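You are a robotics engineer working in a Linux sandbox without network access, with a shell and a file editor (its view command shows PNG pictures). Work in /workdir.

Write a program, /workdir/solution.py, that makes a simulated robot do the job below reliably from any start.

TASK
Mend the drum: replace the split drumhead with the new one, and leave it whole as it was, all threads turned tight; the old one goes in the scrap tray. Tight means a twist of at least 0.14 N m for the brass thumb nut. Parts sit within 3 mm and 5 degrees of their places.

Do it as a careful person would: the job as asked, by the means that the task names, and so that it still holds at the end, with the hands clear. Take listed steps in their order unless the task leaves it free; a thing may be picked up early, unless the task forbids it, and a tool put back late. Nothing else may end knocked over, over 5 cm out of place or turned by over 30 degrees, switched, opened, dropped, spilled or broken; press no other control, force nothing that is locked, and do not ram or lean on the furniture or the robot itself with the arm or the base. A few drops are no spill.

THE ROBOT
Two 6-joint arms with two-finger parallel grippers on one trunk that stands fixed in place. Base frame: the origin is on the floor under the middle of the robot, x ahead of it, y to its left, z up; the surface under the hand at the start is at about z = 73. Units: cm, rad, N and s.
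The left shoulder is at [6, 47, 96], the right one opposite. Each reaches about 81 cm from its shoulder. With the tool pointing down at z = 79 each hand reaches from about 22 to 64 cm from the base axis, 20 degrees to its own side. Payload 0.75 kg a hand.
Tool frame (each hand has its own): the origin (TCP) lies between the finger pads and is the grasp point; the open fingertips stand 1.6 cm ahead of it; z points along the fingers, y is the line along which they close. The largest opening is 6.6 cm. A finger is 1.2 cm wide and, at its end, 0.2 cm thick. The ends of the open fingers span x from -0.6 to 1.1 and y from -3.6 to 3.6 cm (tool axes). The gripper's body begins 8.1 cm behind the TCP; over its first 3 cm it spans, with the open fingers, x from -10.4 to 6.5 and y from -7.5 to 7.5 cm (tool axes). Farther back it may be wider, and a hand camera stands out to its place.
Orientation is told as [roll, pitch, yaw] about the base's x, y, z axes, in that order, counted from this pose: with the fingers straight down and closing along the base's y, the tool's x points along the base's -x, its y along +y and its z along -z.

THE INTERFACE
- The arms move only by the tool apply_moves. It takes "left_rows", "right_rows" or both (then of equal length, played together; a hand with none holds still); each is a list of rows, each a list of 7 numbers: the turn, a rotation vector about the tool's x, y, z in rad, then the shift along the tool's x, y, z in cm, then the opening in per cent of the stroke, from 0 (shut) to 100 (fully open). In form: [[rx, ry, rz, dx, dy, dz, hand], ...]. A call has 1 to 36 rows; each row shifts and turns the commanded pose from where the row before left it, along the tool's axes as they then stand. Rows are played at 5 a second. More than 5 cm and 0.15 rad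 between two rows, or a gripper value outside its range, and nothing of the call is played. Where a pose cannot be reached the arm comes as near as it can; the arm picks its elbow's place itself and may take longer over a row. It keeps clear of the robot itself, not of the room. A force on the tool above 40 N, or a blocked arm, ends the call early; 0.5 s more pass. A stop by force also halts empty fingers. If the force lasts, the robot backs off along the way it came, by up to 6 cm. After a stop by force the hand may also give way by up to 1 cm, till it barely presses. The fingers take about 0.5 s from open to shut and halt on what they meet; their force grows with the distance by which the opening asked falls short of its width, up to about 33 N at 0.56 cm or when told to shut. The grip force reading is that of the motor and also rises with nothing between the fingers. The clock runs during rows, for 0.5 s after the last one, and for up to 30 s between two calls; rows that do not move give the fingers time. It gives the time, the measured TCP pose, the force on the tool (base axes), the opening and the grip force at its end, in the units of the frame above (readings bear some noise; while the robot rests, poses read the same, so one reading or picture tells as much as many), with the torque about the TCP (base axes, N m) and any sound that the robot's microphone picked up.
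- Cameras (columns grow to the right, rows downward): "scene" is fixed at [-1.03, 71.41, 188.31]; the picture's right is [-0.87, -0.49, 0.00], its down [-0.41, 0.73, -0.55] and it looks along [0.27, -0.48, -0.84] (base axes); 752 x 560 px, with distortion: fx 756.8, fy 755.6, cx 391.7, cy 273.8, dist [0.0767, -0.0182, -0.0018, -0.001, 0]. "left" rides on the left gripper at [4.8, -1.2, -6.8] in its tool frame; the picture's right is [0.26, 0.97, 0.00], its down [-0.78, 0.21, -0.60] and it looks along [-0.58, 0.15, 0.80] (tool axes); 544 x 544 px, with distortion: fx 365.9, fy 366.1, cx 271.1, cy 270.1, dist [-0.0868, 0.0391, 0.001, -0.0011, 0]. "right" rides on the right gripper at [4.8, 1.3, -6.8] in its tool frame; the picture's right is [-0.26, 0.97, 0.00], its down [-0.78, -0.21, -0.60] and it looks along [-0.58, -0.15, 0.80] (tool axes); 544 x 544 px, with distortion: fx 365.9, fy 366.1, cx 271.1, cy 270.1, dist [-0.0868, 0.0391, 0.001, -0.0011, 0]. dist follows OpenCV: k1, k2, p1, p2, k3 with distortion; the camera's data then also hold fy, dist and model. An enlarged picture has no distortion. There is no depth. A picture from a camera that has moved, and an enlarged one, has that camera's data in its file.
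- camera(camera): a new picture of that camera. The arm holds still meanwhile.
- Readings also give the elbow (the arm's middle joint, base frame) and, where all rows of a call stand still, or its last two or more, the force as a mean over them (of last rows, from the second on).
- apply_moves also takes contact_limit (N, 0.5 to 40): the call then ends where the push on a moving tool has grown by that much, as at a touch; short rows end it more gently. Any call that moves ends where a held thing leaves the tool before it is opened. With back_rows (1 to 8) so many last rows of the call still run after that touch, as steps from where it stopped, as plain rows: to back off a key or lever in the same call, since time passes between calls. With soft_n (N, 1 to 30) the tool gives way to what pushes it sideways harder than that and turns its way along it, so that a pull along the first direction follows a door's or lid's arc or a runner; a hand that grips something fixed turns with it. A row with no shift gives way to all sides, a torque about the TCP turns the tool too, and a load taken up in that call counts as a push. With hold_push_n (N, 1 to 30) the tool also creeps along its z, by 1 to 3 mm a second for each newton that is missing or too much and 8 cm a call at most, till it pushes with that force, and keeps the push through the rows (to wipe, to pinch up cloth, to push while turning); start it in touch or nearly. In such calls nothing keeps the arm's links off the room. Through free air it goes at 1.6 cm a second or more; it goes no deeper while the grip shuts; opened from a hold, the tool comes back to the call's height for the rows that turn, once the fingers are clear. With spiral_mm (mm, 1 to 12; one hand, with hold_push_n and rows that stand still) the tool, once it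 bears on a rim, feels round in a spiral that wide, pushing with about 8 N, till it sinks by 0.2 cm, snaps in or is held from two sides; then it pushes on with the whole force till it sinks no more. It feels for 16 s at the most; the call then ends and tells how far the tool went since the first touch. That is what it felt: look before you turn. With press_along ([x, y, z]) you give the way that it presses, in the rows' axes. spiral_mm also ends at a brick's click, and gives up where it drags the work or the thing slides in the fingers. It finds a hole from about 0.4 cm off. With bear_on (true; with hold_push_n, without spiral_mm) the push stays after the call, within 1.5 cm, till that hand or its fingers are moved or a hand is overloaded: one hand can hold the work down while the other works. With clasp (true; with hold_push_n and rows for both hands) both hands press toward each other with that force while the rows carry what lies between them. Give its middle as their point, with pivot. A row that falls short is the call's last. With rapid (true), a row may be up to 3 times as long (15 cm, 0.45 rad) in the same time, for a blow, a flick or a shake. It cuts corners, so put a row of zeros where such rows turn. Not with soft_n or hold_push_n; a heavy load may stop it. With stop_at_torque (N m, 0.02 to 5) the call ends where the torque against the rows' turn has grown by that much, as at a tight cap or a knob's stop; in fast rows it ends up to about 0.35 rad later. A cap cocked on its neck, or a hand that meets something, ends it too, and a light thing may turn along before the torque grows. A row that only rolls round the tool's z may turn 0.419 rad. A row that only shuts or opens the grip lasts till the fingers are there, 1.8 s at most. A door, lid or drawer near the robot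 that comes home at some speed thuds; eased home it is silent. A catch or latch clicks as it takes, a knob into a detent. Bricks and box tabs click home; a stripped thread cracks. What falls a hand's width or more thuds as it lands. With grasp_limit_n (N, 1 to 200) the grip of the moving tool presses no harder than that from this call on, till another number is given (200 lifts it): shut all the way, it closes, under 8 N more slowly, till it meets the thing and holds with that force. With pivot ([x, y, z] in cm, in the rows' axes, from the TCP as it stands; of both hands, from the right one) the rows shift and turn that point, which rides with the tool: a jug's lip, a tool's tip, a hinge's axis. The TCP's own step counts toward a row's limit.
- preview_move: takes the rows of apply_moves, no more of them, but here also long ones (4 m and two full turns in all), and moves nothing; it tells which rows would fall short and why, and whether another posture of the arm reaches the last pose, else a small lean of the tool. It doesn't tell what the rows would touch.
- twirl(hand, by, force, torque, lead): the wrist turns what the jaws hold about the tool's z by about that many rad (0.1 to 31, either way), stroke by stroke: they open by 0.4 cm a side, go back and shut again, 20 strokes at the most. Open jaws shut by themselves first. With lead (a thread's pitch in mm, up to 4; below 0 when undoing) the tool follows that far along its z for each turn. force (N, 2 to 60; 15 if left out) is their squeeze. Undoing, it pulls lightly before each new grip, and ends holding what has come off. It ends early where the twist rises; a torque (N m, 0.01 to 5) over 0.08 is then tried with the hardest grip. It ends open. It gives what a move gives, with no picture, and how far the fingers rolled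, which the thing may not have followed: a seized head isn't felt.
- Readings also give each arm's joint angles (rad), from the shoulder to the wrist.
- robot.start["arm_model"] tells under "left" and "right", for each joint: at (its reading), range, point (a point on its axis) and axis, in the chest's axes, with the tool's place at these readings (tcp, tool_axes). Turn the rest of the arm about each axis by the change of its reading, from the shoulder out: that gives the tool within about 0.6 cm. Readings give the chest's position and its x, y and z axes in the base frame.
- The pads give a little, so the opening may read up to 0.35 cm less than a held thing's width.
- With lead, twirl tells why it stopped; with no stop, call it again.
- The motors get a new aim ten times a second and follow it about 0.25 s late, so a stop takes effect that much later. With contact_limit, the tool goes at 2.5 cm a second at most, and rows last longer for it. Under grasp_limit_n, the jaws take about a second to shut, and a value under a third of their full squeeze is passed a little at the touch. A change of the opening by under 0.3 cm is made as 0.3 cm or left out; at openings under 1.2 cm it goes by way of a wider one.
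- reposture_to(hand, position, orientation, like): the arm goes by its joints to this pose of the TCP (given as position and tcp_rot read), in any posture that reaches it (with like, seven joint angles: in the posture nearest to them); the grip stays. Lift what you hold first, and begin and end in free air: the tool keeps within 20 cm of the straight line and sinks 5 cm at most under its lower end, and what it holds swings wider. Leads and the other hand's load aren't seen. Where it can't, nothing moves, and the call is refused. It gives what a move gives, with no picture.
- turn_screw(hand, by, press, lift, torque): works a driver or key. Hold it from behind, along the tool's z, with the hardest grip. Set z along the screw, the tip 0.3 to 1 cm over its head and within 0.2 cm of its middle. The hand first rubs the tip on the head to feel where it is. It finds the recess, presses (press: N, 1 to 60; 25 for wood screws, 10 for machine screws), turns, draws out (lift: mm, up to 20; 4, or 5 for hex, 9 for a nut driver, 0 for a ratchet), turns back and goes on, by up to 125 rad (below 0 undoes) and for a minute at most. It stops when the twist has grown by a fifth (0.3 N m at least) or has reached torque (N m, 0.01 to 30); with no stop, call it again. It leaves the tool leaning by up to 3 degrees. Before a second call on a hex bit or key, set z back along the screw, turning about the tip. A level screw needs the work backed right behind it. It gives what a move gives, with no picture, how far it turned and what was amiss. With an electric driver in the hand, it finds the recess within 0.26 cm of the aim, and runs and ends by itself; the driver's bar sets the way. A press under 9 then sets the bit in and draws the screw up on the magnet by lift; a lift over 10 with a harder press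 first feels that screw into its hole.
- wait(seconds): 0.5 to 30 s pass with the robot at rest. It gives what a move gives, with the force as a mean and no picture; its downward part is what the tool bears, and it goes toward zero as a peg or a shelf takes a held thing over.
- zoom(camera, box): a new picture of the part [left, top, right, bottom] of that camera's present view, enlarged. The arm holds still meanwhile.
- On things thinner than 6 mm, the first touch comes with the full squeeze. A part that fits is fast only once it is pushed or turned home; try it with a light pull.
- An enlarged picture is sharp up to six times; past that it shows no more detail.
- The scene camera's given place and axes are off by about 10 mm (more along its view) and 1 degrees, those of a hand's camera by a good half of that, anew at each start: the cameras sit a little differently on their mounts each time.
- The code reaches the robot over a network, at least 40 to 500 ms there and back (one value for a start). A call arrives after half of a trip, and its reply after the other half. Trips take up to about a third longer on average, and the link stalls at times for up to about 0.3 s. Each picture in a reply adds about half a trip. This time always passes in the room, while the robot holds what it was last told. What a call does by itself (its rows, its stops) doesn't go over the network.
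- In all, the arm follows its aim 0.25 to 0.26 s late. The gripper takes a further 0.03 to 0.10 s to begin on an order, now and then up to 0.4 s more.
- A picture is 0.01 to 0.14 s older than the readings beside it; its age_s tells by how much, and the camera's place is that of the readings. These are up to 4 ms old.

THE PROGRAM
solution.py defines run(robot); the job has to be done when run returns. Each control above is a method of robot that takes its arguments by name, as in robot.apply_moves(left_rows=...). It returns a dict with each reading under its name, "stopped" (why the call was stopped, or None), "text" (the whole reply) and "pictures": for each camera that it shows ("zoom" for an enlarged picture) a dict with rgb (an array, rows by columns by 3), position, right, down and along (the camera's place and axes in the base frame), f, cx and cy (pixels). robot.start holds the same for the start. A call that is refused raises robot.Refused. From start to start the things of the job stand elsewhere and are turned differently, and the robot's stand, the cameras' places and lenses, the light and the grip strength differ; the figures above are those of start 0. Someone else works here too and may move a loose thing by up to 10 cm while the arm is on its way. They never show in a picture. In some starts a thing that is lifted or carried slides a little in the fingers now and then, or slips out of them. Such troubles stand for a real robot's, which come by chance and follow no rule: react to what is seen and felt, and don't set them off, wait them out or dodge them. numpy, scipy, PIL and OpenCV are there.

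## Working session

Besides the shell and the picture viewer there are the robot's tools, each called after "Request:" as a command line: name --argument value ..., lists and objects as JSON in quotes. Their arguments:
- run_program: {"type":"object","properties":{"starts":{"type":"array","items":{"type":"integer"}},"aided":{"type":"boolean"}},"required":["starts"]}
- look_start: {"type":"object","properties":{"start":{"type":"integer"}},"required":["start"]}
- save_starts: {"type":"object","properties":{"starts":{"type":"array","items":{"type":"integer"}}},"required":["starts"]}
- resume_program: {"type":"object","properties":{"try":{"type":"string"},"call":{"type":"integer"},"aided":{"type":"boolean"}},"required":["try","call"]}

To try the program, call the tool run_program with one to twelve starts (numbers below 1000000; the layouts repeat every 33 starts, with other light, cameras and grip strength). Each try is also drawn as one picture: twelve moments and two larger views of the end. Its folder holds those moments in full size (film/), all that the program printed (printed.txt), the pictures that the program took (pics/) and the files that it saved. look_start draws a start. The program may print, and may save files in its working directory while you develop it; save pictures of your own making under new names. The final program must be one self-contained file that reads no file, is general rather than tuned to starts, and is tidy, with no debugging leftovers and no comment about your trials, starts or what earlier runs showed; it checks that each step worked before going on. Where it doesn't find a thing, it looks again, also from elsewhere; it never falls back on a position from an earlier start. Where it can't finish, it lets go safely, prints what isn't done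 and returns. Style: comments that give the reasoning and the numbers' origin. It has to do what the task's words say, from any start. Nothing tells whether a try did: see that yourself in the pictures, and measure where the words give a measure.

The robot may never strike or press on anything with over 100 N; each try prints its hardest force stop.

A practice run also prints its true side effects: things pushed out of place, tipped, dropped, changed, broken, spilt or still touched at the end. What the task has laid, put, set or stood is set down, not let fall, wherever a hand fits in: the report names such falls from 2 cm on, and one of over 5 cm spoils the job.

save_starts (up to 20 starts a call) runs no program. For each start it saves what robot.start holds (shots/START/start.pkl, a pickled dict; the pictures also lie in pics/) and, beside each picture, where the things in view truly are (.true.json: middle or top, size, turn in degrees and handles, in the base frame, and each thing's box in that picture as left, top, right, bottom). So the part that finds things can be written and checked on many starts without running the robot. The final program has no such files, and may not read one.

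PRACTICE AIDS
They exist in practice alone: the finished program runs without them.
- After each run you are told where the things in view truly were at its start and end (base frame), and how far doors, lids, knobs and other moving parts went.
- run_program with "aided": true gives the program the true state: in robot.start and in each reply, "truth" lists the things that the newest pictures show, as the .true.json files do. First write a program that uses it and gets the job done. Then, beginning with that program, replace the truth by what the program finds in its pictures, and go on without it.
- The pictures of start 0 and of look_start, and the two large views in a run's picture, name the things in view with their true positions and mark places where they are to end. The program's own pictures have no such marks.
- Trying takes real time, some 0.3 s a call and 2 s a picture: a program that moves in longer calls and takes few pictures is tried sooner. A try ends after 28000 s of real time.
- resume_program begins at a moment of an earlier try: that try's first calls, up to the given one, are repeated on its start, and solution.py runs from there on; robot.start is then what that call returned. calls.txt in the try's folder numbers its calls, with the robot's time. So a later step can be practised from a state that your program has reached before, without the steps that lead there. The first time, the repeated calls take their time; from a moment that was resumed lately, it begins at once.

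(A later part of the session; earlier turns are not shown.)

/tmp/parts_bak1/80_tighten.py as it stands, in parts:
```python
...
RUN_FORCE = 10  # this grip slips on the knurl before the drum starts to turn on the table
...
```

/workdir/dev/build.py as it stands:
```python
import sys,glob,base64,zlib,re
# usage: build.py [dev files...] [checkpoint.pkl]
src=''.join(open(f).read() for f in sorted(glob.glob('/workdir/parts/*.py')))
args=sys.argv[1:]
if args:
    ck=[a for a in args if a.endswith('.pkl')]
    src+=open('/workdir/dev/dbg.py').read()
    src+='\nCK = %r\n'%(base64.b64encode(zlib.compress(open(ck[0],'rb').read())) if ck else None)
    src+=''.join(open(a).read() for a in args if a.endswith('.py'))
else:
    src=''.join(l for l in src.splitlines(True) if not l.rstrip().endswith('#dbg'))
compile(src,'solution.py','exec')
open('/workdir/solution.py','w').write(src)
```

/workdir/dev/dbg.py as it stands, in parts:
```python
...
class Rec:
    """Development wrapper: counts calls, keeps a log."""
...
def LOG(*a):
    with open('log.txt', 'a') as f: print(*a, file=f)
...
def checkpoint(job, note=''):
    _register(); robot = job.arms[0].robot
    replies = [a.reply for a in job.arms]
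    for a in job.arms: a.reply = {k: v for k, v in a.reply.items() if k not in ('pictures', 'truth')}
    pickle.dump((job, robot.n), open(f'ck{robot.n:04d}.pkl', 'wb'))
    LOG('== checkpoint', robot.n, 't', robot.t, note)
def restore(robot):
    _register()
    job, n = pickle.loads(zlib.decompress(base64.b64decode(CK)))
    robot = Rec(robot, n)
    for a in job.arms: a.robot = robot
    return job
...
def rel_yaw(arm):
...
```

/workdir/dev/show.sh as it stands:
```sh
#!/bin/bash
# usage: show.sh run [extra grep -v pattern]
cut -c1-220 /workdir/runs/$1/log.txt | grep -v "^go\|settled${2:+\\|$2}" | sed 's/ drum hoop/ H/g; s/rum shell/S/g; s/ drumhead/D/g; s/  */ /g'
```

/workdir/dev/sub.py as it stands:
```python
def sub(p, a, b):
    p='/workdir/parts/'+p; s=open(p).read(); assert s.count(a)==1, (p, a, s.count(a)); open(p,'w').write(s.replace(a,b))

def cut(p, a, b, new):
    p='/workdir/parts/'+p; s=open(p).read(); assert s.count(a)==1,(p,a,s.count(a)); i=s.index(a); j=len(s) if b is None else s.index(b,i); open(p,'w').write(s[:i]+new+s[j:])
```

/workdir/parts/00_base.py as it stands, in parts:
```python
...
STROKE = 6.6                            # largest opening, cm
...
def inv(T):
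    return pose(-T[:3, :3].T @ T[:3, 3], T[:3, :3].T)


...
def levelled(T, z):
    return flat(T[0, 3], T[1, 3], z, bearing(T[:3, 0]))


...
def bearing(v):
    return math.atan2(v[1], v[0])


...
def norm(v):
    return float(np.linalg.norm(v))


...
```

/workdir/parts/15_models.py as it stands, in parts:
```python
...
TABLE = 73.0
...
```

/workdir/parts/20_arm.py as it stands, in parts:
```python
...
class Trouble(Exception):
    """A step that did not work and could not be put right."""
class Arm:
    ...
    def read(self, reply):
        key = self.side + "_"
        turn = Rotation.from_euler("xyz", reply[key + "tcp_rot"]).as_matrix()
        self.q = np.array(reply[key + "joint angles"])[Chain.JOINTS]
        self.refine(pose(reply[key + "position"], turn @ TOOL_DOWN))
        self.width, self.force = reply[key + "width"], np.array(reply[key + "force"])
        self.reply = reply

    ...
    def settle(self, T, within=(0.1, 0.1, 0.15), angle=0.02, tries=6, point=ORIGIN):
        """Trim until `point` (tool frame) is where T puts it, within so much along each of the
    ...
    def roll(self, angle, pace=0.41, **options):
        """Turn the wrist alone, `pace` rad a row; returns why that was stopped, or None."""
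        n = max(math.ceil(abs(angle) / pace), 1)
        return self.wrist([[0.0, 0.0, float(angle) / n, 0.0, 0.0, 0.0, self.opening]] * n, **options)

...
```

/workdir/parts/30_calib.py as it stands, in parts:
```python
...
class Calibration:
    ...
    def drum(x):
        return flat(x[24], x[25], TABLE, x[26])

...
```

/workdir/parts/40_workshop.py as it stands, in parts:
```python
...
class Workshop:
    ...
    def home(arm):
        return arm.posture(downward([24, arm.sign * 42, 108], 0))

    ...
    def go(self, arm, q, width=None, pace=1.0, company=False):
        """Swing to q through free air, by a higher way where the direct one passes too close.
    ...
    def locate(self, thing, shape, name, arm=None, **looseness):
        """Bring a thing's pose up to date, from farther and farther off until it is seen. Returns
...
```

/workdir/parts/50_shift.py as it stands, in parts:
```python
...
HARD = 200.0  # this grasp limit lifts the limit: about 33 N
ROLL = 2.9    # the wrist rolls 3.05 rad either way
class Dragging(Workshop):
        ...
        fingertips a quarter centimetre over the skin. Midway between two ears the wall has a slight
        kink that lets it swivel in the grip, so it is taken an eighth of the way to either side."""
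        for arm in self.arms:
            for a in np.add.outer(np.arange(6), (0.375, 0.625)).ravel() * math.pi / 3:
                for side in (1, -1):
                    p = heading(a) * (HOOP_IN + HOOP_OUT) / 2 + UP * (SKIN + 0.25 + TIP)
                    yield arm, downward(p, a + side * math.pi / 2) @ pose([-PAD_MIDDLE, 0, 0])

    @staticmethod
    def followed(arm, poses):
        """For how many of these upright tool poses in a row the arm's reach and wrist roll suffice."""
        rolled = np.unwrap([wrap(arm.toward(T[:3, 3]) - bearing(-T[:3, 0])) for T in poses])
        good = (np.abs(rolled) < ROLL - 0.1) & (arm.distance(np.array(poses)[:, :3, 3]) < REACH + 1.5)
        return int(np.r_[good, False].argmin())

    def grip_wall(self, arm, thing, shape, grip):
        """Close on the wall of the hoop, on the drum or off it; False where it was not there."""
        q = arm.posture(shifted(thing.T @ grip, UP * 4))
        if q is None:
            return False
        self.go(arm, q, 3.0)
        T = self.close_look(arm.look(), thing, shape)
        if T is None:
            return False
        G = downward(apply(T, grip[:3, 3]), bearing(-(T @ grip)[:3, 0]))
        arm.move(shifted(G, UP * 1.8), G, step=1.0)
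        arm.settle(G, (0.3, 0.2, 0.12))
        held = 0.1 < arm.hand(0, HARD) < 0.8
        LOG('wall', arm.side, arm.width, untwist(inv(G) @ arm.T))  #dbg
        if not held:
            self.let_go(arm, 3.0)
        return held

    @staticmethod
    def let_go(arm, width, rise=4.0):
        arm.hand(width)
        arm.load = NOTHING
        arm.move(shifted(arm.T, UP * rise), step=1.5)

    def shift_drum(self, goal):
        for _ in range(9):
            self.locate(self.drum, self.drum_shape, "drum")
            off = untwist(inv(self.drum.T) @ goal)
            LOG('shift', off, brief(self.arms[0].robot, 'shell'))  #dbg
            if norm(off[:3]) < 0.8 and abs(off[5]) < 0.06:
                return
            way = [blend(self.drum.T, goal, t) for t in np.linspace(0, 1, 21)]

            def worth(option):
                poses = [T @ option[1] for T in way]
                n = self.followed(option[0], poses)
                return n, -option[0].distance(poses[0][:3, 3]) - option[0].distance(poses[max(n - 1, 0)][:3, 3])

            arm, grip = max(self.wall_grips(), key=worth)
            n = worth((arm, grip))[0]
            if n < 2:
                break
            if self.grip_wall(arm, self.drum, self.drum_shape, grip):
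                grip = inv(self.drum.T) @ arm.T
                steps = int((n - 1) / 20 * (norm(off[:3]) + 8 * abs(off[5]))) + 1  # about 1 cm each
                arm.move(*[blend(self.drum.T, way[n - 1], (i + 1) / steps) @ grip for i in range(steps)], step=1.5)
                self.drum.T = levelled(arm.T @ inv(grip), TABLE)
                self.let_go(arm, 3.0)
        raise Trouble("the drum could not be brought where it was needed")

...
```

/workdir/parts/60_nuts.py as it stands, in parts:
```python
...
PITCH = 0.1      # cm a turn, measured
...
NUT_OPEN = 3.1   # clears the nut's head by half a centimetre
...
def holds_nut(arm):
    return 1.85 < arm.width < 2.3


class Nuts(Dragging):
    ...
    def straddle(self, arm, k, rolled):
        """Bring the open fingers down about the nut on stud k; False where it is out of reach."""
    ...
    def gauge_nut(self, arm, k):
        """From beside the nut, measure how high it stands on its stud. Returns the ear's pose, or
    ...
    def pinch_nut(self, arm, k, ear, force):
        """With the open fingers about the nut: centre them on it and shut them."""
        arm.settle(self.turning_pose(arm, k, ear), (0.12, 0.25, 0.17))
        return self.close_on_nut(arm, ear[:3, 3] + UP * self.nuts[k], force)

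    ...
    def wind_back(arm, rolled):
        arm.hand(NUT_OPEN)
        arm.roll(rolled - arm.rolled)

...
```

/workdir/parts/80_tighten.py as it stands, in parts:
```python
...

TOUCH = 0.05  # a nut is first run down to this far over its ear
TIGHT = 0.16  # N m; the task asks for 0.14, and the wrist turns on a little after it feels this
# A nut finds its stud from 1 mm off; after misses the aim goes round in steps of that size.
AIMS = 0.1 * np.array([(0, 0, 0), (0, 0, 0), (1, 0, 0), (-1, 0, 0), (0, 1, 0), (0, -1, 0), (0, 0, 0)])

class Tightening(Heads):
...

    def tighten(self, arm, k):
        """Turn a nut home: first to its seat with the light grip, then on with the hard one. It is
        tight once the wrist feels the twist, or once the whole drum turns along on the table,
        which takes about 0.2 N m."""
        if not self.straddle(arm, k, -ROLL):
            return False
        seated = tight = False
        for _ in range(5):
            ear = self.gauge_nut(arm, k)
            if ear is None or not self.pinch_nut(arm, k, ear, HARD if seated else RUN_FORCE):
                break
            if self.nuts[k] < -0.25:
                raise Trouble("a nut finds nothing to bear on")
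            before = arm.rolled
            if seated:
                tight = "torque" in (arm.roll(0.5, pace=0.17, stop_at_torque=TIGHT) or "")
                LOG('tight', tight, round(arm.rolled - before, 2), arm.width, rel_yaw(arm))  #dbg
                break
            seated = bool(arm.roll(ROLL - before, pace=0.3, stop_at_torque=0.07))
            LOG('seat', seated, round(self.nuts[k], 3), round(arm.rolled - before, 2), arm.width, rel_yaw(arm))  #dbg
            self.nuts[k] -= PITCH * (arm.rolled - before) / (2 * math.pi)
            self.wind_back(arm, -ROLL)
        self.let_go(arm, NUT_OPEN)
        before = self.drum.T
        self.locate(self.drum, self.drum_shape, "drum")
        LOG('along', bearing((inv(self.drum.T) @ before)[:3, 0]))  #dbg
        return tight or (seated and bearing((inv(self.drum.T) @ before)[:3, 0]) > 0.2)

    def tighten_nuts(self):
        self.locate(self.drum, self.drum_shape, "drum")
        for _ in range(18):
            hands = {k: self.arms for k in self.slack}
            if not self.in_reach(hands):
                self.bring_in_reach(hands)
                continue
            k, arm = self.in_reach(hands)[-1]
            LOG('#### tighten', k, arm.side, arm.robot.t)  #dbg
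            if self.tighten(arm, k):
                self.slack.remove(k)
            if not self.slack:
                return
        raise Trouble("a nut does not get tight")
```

```bash
cd /workdir && dev/show.sh 046_start11 'locate\|close\|   nut\|torque grew' | cut -c1-170
```

```text
#### tighten 1 left 2051.1
seat True 0.045 3.76 2.07 rel 6.0 shell -116.0
tight True 0.23 2.03 rel 0.0 shell -116.0
along 0.10555282373831777
#### tighten 2 left 2096.7
seat True 0.052 4.91 2.07 rel -39.0 shell -117.0
tight True 0.21 2.03 rel -39.0 shell -118.0
along 0.015470085062338516
#### tighten 4 right 2140.6
seat True 0.058 4.06 2.11 rel 111.0 shell -120.0
tight True 0.2 2.07 rel 104.0 shell -128.0
along 0.14419005482421182
#### tighten 3 right 2174.8
seat True 0.056 5.55 2.07 rel -45.0 shell -128.0
tight True 0.07 2.07 rel -39.0 shell -134.0
along 0.0968702445991453
bring (np.float64(172.60045454166638), np.float64(44.5), np.float64(-4.0), np.float64(-1.117128675866664)) [44.318 -2.68 73. ] 0.2828713241333417
shift [-0.202 -1.299 0. 0. 0. -1.4 ] S [44.0, -2.8, 76.2] y-134.0 t0
wall right 0.2 [-0.144 -0.068 0.092 0.005 -0.006 0.018]
shift [ 0.227 -0.01 0. 0. 0. -0.07 ] S [44.0, -3.9, 76.2] y150.0 t0
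wall right 0.2 [ 0.009 0.071 -0.051 -0.003 -0.001 -0.015]
shift [ 0.061 -0.026 0. 0. 0. -0.001] S [44.1, -4.1, 76.2] y146.0 t0
#### tighten 0 right 2254.7
seat True 0.025 2.21 2.07 rel 124.0 shell 145.0
tight True 0.35 2.03 rel 114.0 shell 144.0
along 0.008187016863653914
#### tighten 5 right 2287.6
seat True 0.043 0.4 2.07 rel 91.0 shell 144.0
tight True 0.11 2.07 rel 90.0 shell 132.0
along 0.11462945617652291
== checkpoint 1189 t 2315.7 round
#### tighten 4 right 2317.4
seat True -0.005 0.03 2.07 rel 102.0 shell 132.0
tight True 0.07 2.07 rel 98.0 shell 132.0
along 0.012092823393174062
#### tighten 0 right 2348.6
seat True -0.047 0.03 2.11 rel 113.0 shell 132.0
tight True 0.07 2.03 rel 111.0 shell 131.0
along 0.027367557391846615
#### tighten 5 right 2380.8
seat True 0.03 0.12 2.11 rel 90.0 shell 130.0
tight True 0.18 2.03 rel 87.0 shell 129.0
along 0.01767900851398312
bring (np.float64(275.62433036446765), np.float64(43.5), np.float64(-1.0), np.float64(0.3469503737648978)) [45.928 -5.391 73. ] -1.4030496262350853
shift [-4.755 -1.632 0. 0. 0. 1.75 ] S [45.5, -5.5, 76.2] y129.0 t0
wall right 0.2 [ 0.12 0.14 0.067 -0.006 -0. 0.018]
shift [-0.333 0.475 0. 0. 0. 0.001] S [43.6, -1.4, 76.2] y-130.0 t0
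#### tighten 1 left 2433.2
seat True -0.03 0.04 2.11 rel 0.0 shell -130.0
tight True 0.07 2.07 rel -5.0 shell -131.0
along -0.0074532866110630066
#### tighten 2 left 2472.1
seat True -0.02 0.06 2.11 rel -40.0 shell -132.0
tight True 0.08 2.03 rel -44.0 shell -132.0
along -0.013123651846102043
#### tighten 3 right 2510.5
seat True -0.03 0.08 2.07 rel -27.0 shell -132.0
tight True 0.44 2.03 rel -44.0 shell -134.0
along 0.036484872724371065
== checkpoint 1336 t 2541.7 round
shift [ 3.644 -3.234 0. 0. 0. 0.043] S [43.1, -1.7, 76.2] y-134.0 t0
wall right 0.2 [-0.033 -0.022 -0.07 -0.005 0.002 -0.02 ]
shift [ 0.616 -0.747 0. 0. 0. -0.003] S [46.7, -3.3, 76.2] y-132.0 t0
wall right 0.2 [-0.234 -0.069 -0.011 -0.001 -0.003 0.02 ]
shift [ 0.494 -0.761 0. 0. 0. -0.04 ] S [46.8, -3.3, 76.2] y-130.0 t0
wall right 0.2 [-0.174 0.077 0.109 0.006 -0.01 0.019]
shift [ 0.375 -0.779 0. 0. 0. -0.058] S [46.9, -3.2, 76.2] y-128.0 t0
wall right 0.2 [-0.179 0.001 0.076 0.003 0.001 0.011]
shift [ 0.329 -0.783 0. 0. 0. -0.079] S [46.9, -3.2, 76.2] y-127.0 t0
wall right 0.2 [-0.022 -0.069 0.19 -0.004 -0.004 0.02 ]
shift [ 0.38 -0.769 0. 0. 0. -0.079] S [46.8, -3.3, 76.2] y-127.0 t0
wall right 0.2 [-0.085 -0.024 0.082 -0. -0.006 0.024]
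shift [ 0.382 -0.786 0. 0. 0. -0.083] S [46.8, -3.2, 76.2] y-127.0 t0
wall right 0.2 [-0.17 -0.082 0.047 0.001 0.001 0.017]
shift [ 0.47 -0.755 0. 0. 0. -0.089] S [46.7, -3.3, 76.2] y-127.0 t0
wall right 0.2 [-0.021 -0.018 -0.02 0.004 0.002 0.01 ]
shift [ 0.374 -0.787 0. 0. 0. -0.086] S [46.8, -3.2, 76.2] y-127.0 t0
wall right 0.2 [-0.206 -0.012 -0.016 -0.006 -0.004 0.021]
```

```bash
cd /workdir && python3 - <<'E'
exec(open('/workdir/dev/sub.py').read())
cut('80_tighten.py','    def tighten(self','    def tighten_nuts','''    @staticmethod
    def turn_home(arm):
        """Turn a seated nut on in short jerks, till the wrist has held the twist asked for three
        times. A stop on torque is no use here: the wrist overshoots, comes back and undoes the nut."""
        felt = 0
        for _ in range(7):
            if arm.roll(0.18) or not holds_nut(arm):
                return False
            felt += arm.reply[arm.side + "_moment"][2] > TIGHT + WRIST_DRAG
            LOG('  jerk', round(arm.rolled, 3), arm.reply[arm.side + "_moment"][2], arm.width, rel_yaw(arm))  #dbg
            if felt == 3:
                return True
        return False

    def tighten(self, arm, k):
        """Turn a nut to its seat with the light grip, then home with the hard one. It is also tight
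        where the whole drum turns along on the table, which takes about 0.2 N m."""
        if not self.straddle(arm, k, -ROLL):
            return False
        seated = tight = False
        for _ in range(5):
            ear = self.gauge_nut(arm, k)
            if ear is None or not self.pinch_nut(arm, k, ear, HARD if seated else RUN_FORCE):
                break
            if self.nuts[k] < -0.25:
                raise Trouble("a nut finds nothing to bear on")
            if seated:
                tight = self.turn_home(arm)
                break
            before = arm.rolled
            seated = bool(arm.roll(ROLL - before, pace=0.3, stop_at_torque=0.07))
            LOG('seat', seated, round(self.nuts[k], 3), round(arm.rolled - before, 2), arm.width, rel_yaw(arm))  #dbg
            self.nuts[k] -= PITCH * (arm.rolled - before) / (2 * math.pi)
            self.wind_back(arm, -ROLL)
        self.let_go(arm, NUT_OPEN)
        before = self.drum.T
        self.locate(self.drum, self.drum_shape, "drum")
        LOG('along', tight, round(bearing((inv(self.drum.T) @ before)[:3, 0]), 2))  #dbg
        return tight or (seated and bearing((inv(self.drum.T) @ before)[:3, 0]) > 0.45)

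''')
sub('80_tighten.py','''TOUCH = 0.05  # a nut is first run down to this far over its ear
TIGHT = 0.16  # N m; the task asks for 0.14, and the wrist turns on a little after it feels this
''','''TOUCH = 0.05       # a nut is first run down to this far over its ear
TIGHT = 0.14       # N m, from the task
WRIST_DRAG = 0.05  # what the wrist reads while it turns a free nut
''')
sub('50_shift.py','''            if norm(off[:3]) < 0.8 and abs(off[5]) < 0.06:
                return
''','''            if norm(off[:3]) + 8 * abs(off[5]) < 1.5 + 0.5 * attempt:  # small moves get lost in the joints
                return
''')
sub('50_shift.py','''        for _ in range(9):
            self.locate(self.drum, self.drum_shape, "drum")
            off''','''        for attempt in range(8):
            self.locate(self.drum, self.drum_shape, "drum")
            off''')
sub('50_shift.py','''                self.drum.T = levelled(arm.T @ inv(grip), TABLE)
''','''                arm.settle(way[n - 1] @ grip, (0.3, 0.3, 0.5), 0.03, tries=2)
                self.drum.T = levelled(arm.T @ inv(grip), TABLE)
''')
open('/workdir/parts/90_run.py','w').write('''

# ---------------------------------------------------------------- the job

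class Job(Tightening):

    def put_drum_back(self):
        self.shift_drum(self.drum_home.T)

    def withdraw(self):
        for arm in self.arms:
            self.go(arm, self.home(arm), STROKE)


def run(robot):
    robot = Rec(robot)  #dbg
    job = Job(robot)
    steps = [("look over the table", job.survey),
             ("take the nuts off", job.take_nuts_off),
             ("lift the hoop off", job.park_hoop),
             ("lay the split head in the scrap tray", job.scrap_old_head),
             ("seat the new head", job.seat_new_head),
             ("put the hoop back", job.fit_hoop),
             ("put the nuts back", job.put_nuts_on),
             ("tighten the nuts", job.tighten_nuts),
             ("put the drum back in its place", job.put_drum_back),
             ("clear the hands", job.withdraw)]
    for i, (name, step) in enumerate(steps):
        LOG('########', name, robot.t)  #dbg
        try:
            step()
        except (Trouble, robot.Refused) as trouble:
            print(f"Stopped: {trouble}. Not done: {'; '.join(name for name, _ in steps[i:])}.")
            return
        checkpoint(job, 'STEP ' + name)  #dbg
    print("The drum is mended.")
''')
E
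cat > dev/e29.py <<'E'
def run(robot):
    job = restore(robot); robot = job.arms[0].robot
    job.slack = set(range(6))
    job.tighten_nuts()
    job.put_drum_back(); job.withdraw()
E
python3 dev/build.py dev/e29.py runs/044_start11/ck1034.pkl
```

```text
(no output)
```

Request:
resume_program --try "044_start11" --call 1034 --aided true

```text
start 11: the program ran to its end; ended at 2378 s after 202 calls; force stops 0; side effects: none; picture: runs/047_start11/film.png
truly, at the start (base frame, cm): blue drum shell middle [47.5, -3.8, 76.2], turned -132.0 degrees; drum hoop middle [47.5, -3.8, 79.0], turned -132.0 degrees; new drumhead middle [47.0, -32.1, 77.5], turned -92.0 degrees; brass thumb nut middle [45.4, -14.0, 79.5], turned -132.0 degrees; brass thumb nut middle [55.3, -10.8, 79.5], turned -132.0 degrees; brass thumb nut middle [57.4, -0.6, 79.5], turned -132.0 degrees; brass thumb nut middle [49.6, 6.3, 79.5], turned -132.0 degrees; brass thumb nut middle [39.8, 3.1, 79.5], turned -132.0 degrees; brass thumb nut middle [37.6, -7.1, 79.5], turned -132.0 degrees; split drumhead middle [47.5, -3.8, 78.0], turned -132.0 degrees; drum scrap top [55.7, 29.8, 73.4], turned -92.0 degrees
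truly, at the end (base frame, cm): blue drum shell middle [47.0, -3.6, 76.2], turned -130.0 degrees; drum hoop middle [46.9, -3.7, 78.9], turned -130.0 degrees; new drumhead middle [47.0, -3.6, 78.0], turned 172.0 degrees; brass thumb nut middle [45.3, -13.9, 79.5], turned -30.0 degrees; brass thumb nut middle [55.0, -10.3, 79.5], turned -45.0 degrees; brass thumb nut middle [56.8, 0.0, 79.5], turned -19.0 degrees; brass thumb nut middle [48.8, 6.6, 79.5], turned -137.0 degrees; brass thumb nut middle [39.0, 3.0, 79.5], turned -174.0 degrees; brass thumb nut middle [37.3, -7.2, 79.5], turned -179.0 degrees; split drumhead middle [56.5, 28.2, 74.1], turned 44.0 degrees; drum scrap top [55.7, 29.8, 73.4], turned -92.0 degrees; round wooden rest middle [47.0, -32.1, 75.5], turned -92.0 degrees
```

```bash
cd /workdir && dev/show.sh 047_start11 'locate\|close\|   nut\|torque grew' | cut -c1-170; python3 dev/build.py /dev/null.py 2>/dev/null; echo > dev/none.py; python3 dev/build.py dev/none.py; tail -5 solution.py | cut -c1-100
```

```text
#### tighten 1 left 2051.1
seat True 0.044 3.79 2.07 rel 3.0 shell -115.0
 jerk -2.745 0.25 2.07 rel 1.0 shell -115.0
 jerk -2.571 0.32 2.03 rel -5.0 shell -116.0
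 jerk -2.377 0.2 2.03 rel -7.0 shell -123.0
along True 0.33
#### tighten 2 left 2094.9
seat True 0.051 4.61 2.11 rel -40.0 shell -124.0
 jerk -2.745 0.33 2.07 rel -43.0 shell -128.0
 jerk -2.556 0.21 2.07 rel -45.0 shell -128.0
 jerk -2.391 0.27 2.07 rel -45.0 shell -128.0
along True 0.05
#### tighten 4 right 2144.1
seat True 0.055 3.66 2.07 rel 114.0 shell -130.0
 jerk -2.757 0.2 2.03 rel 110.0 shell -132.0
 jerk -2.584 0.31 2.07 rel 104.0 shell -134.0
 jerk -2.411 0.36 2.07 rel 99.0 shell -136.0
along True 0.1
#### tighten 3 right 2182.3
seat True 0.051 5.6 2.07 rel -37.0 shell -136.0
 jerk -2.764 0.29 2.07 rel -45.0 shell -137.0
 jerk -2.587 0.33 2.07 rel -49.0 shell -139.0
 jerk -2.399 0.22 2.07 rel -49.0 shell -139.0
along True 0.06
bring (np.float64(173.7859818961723), np.float64(42.0), np.float64(-3.5), np.float64(-0.9553180566289488)) [41.792 -2.577 73. ] 0.19468194337105785
shift [ 0.012 -0.944 0. 0. 0. -1.149] S [41.4, -2.6, 76.2] y-139.0 t0
wall right 0.2 [-0.118 0.03 0.117 0.011 -0.003 0.016]
shift [ 0.445 0.114 0. 0. 0. -0.07 ] S [41.3, -3.3, 76.2] y159.0 t0
#### tighten 0 right 2244.9
seat True 0.027 2.23 2.11 rel 115.0 shell 157.0
 jerk -2.754 0.27 2.03 rel 115.0 shell 156.0
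 jerk -2.587 0.36 2.03 rel 112.0 shell 156.0
 jerk -2.384 0.12 2.03 rel 111.0 shell 155.0
 jerk -2.216 0.26 1.99 rel 111.0 shell 155.0
along True 0.04
#### tighten 5 right 2283.8
 call 1187 apply_moves | stopped in row 13 (right hand): the held thing left the tool; the commanded pose is now the measured one | stopped in row 13 (right hand): the he
seat True 0.031 3.67 0.0 rel 91.0 shell 156.0
along False 0.13
#### tighten 5 right 2314.0
seat True -0.046 0.06 2.15 rel 92.0 shell 147.0
 jerk -2.759 0.21 2.07 rel 88.0 shell 144.0
 jerk -2.575 0.18 2.07 rel 88.0 shell 144.0
 jerk -2.401 0.27 2.07 rel 88.0 shell 144.0
 jerk -2.23 0.36 2.07 rel 85.0 shell 141.0
along True 0.1
shift [4.187 3.774 0. 0. 0. 1.522] S [42.5, -1.3, 76.2] y141.0 t0
wall right 0.2 [-0.025 -0.035 0.054 0.001 -0.003 0.017]
shift [ 0.382 -0.346 0. 0. 0. -0.035] S [47.0, -3.6, 76.2] y-130.0 t0
    t = min(t, key=lambda t: norm(np.array(t['centre'][:2]) - arm.T[:2, 3]))
    return f"rel {wrap(t['yaw'] - s[0]['yaw'], 360)} shell {s[0]['yaw']}"

CK = None
```

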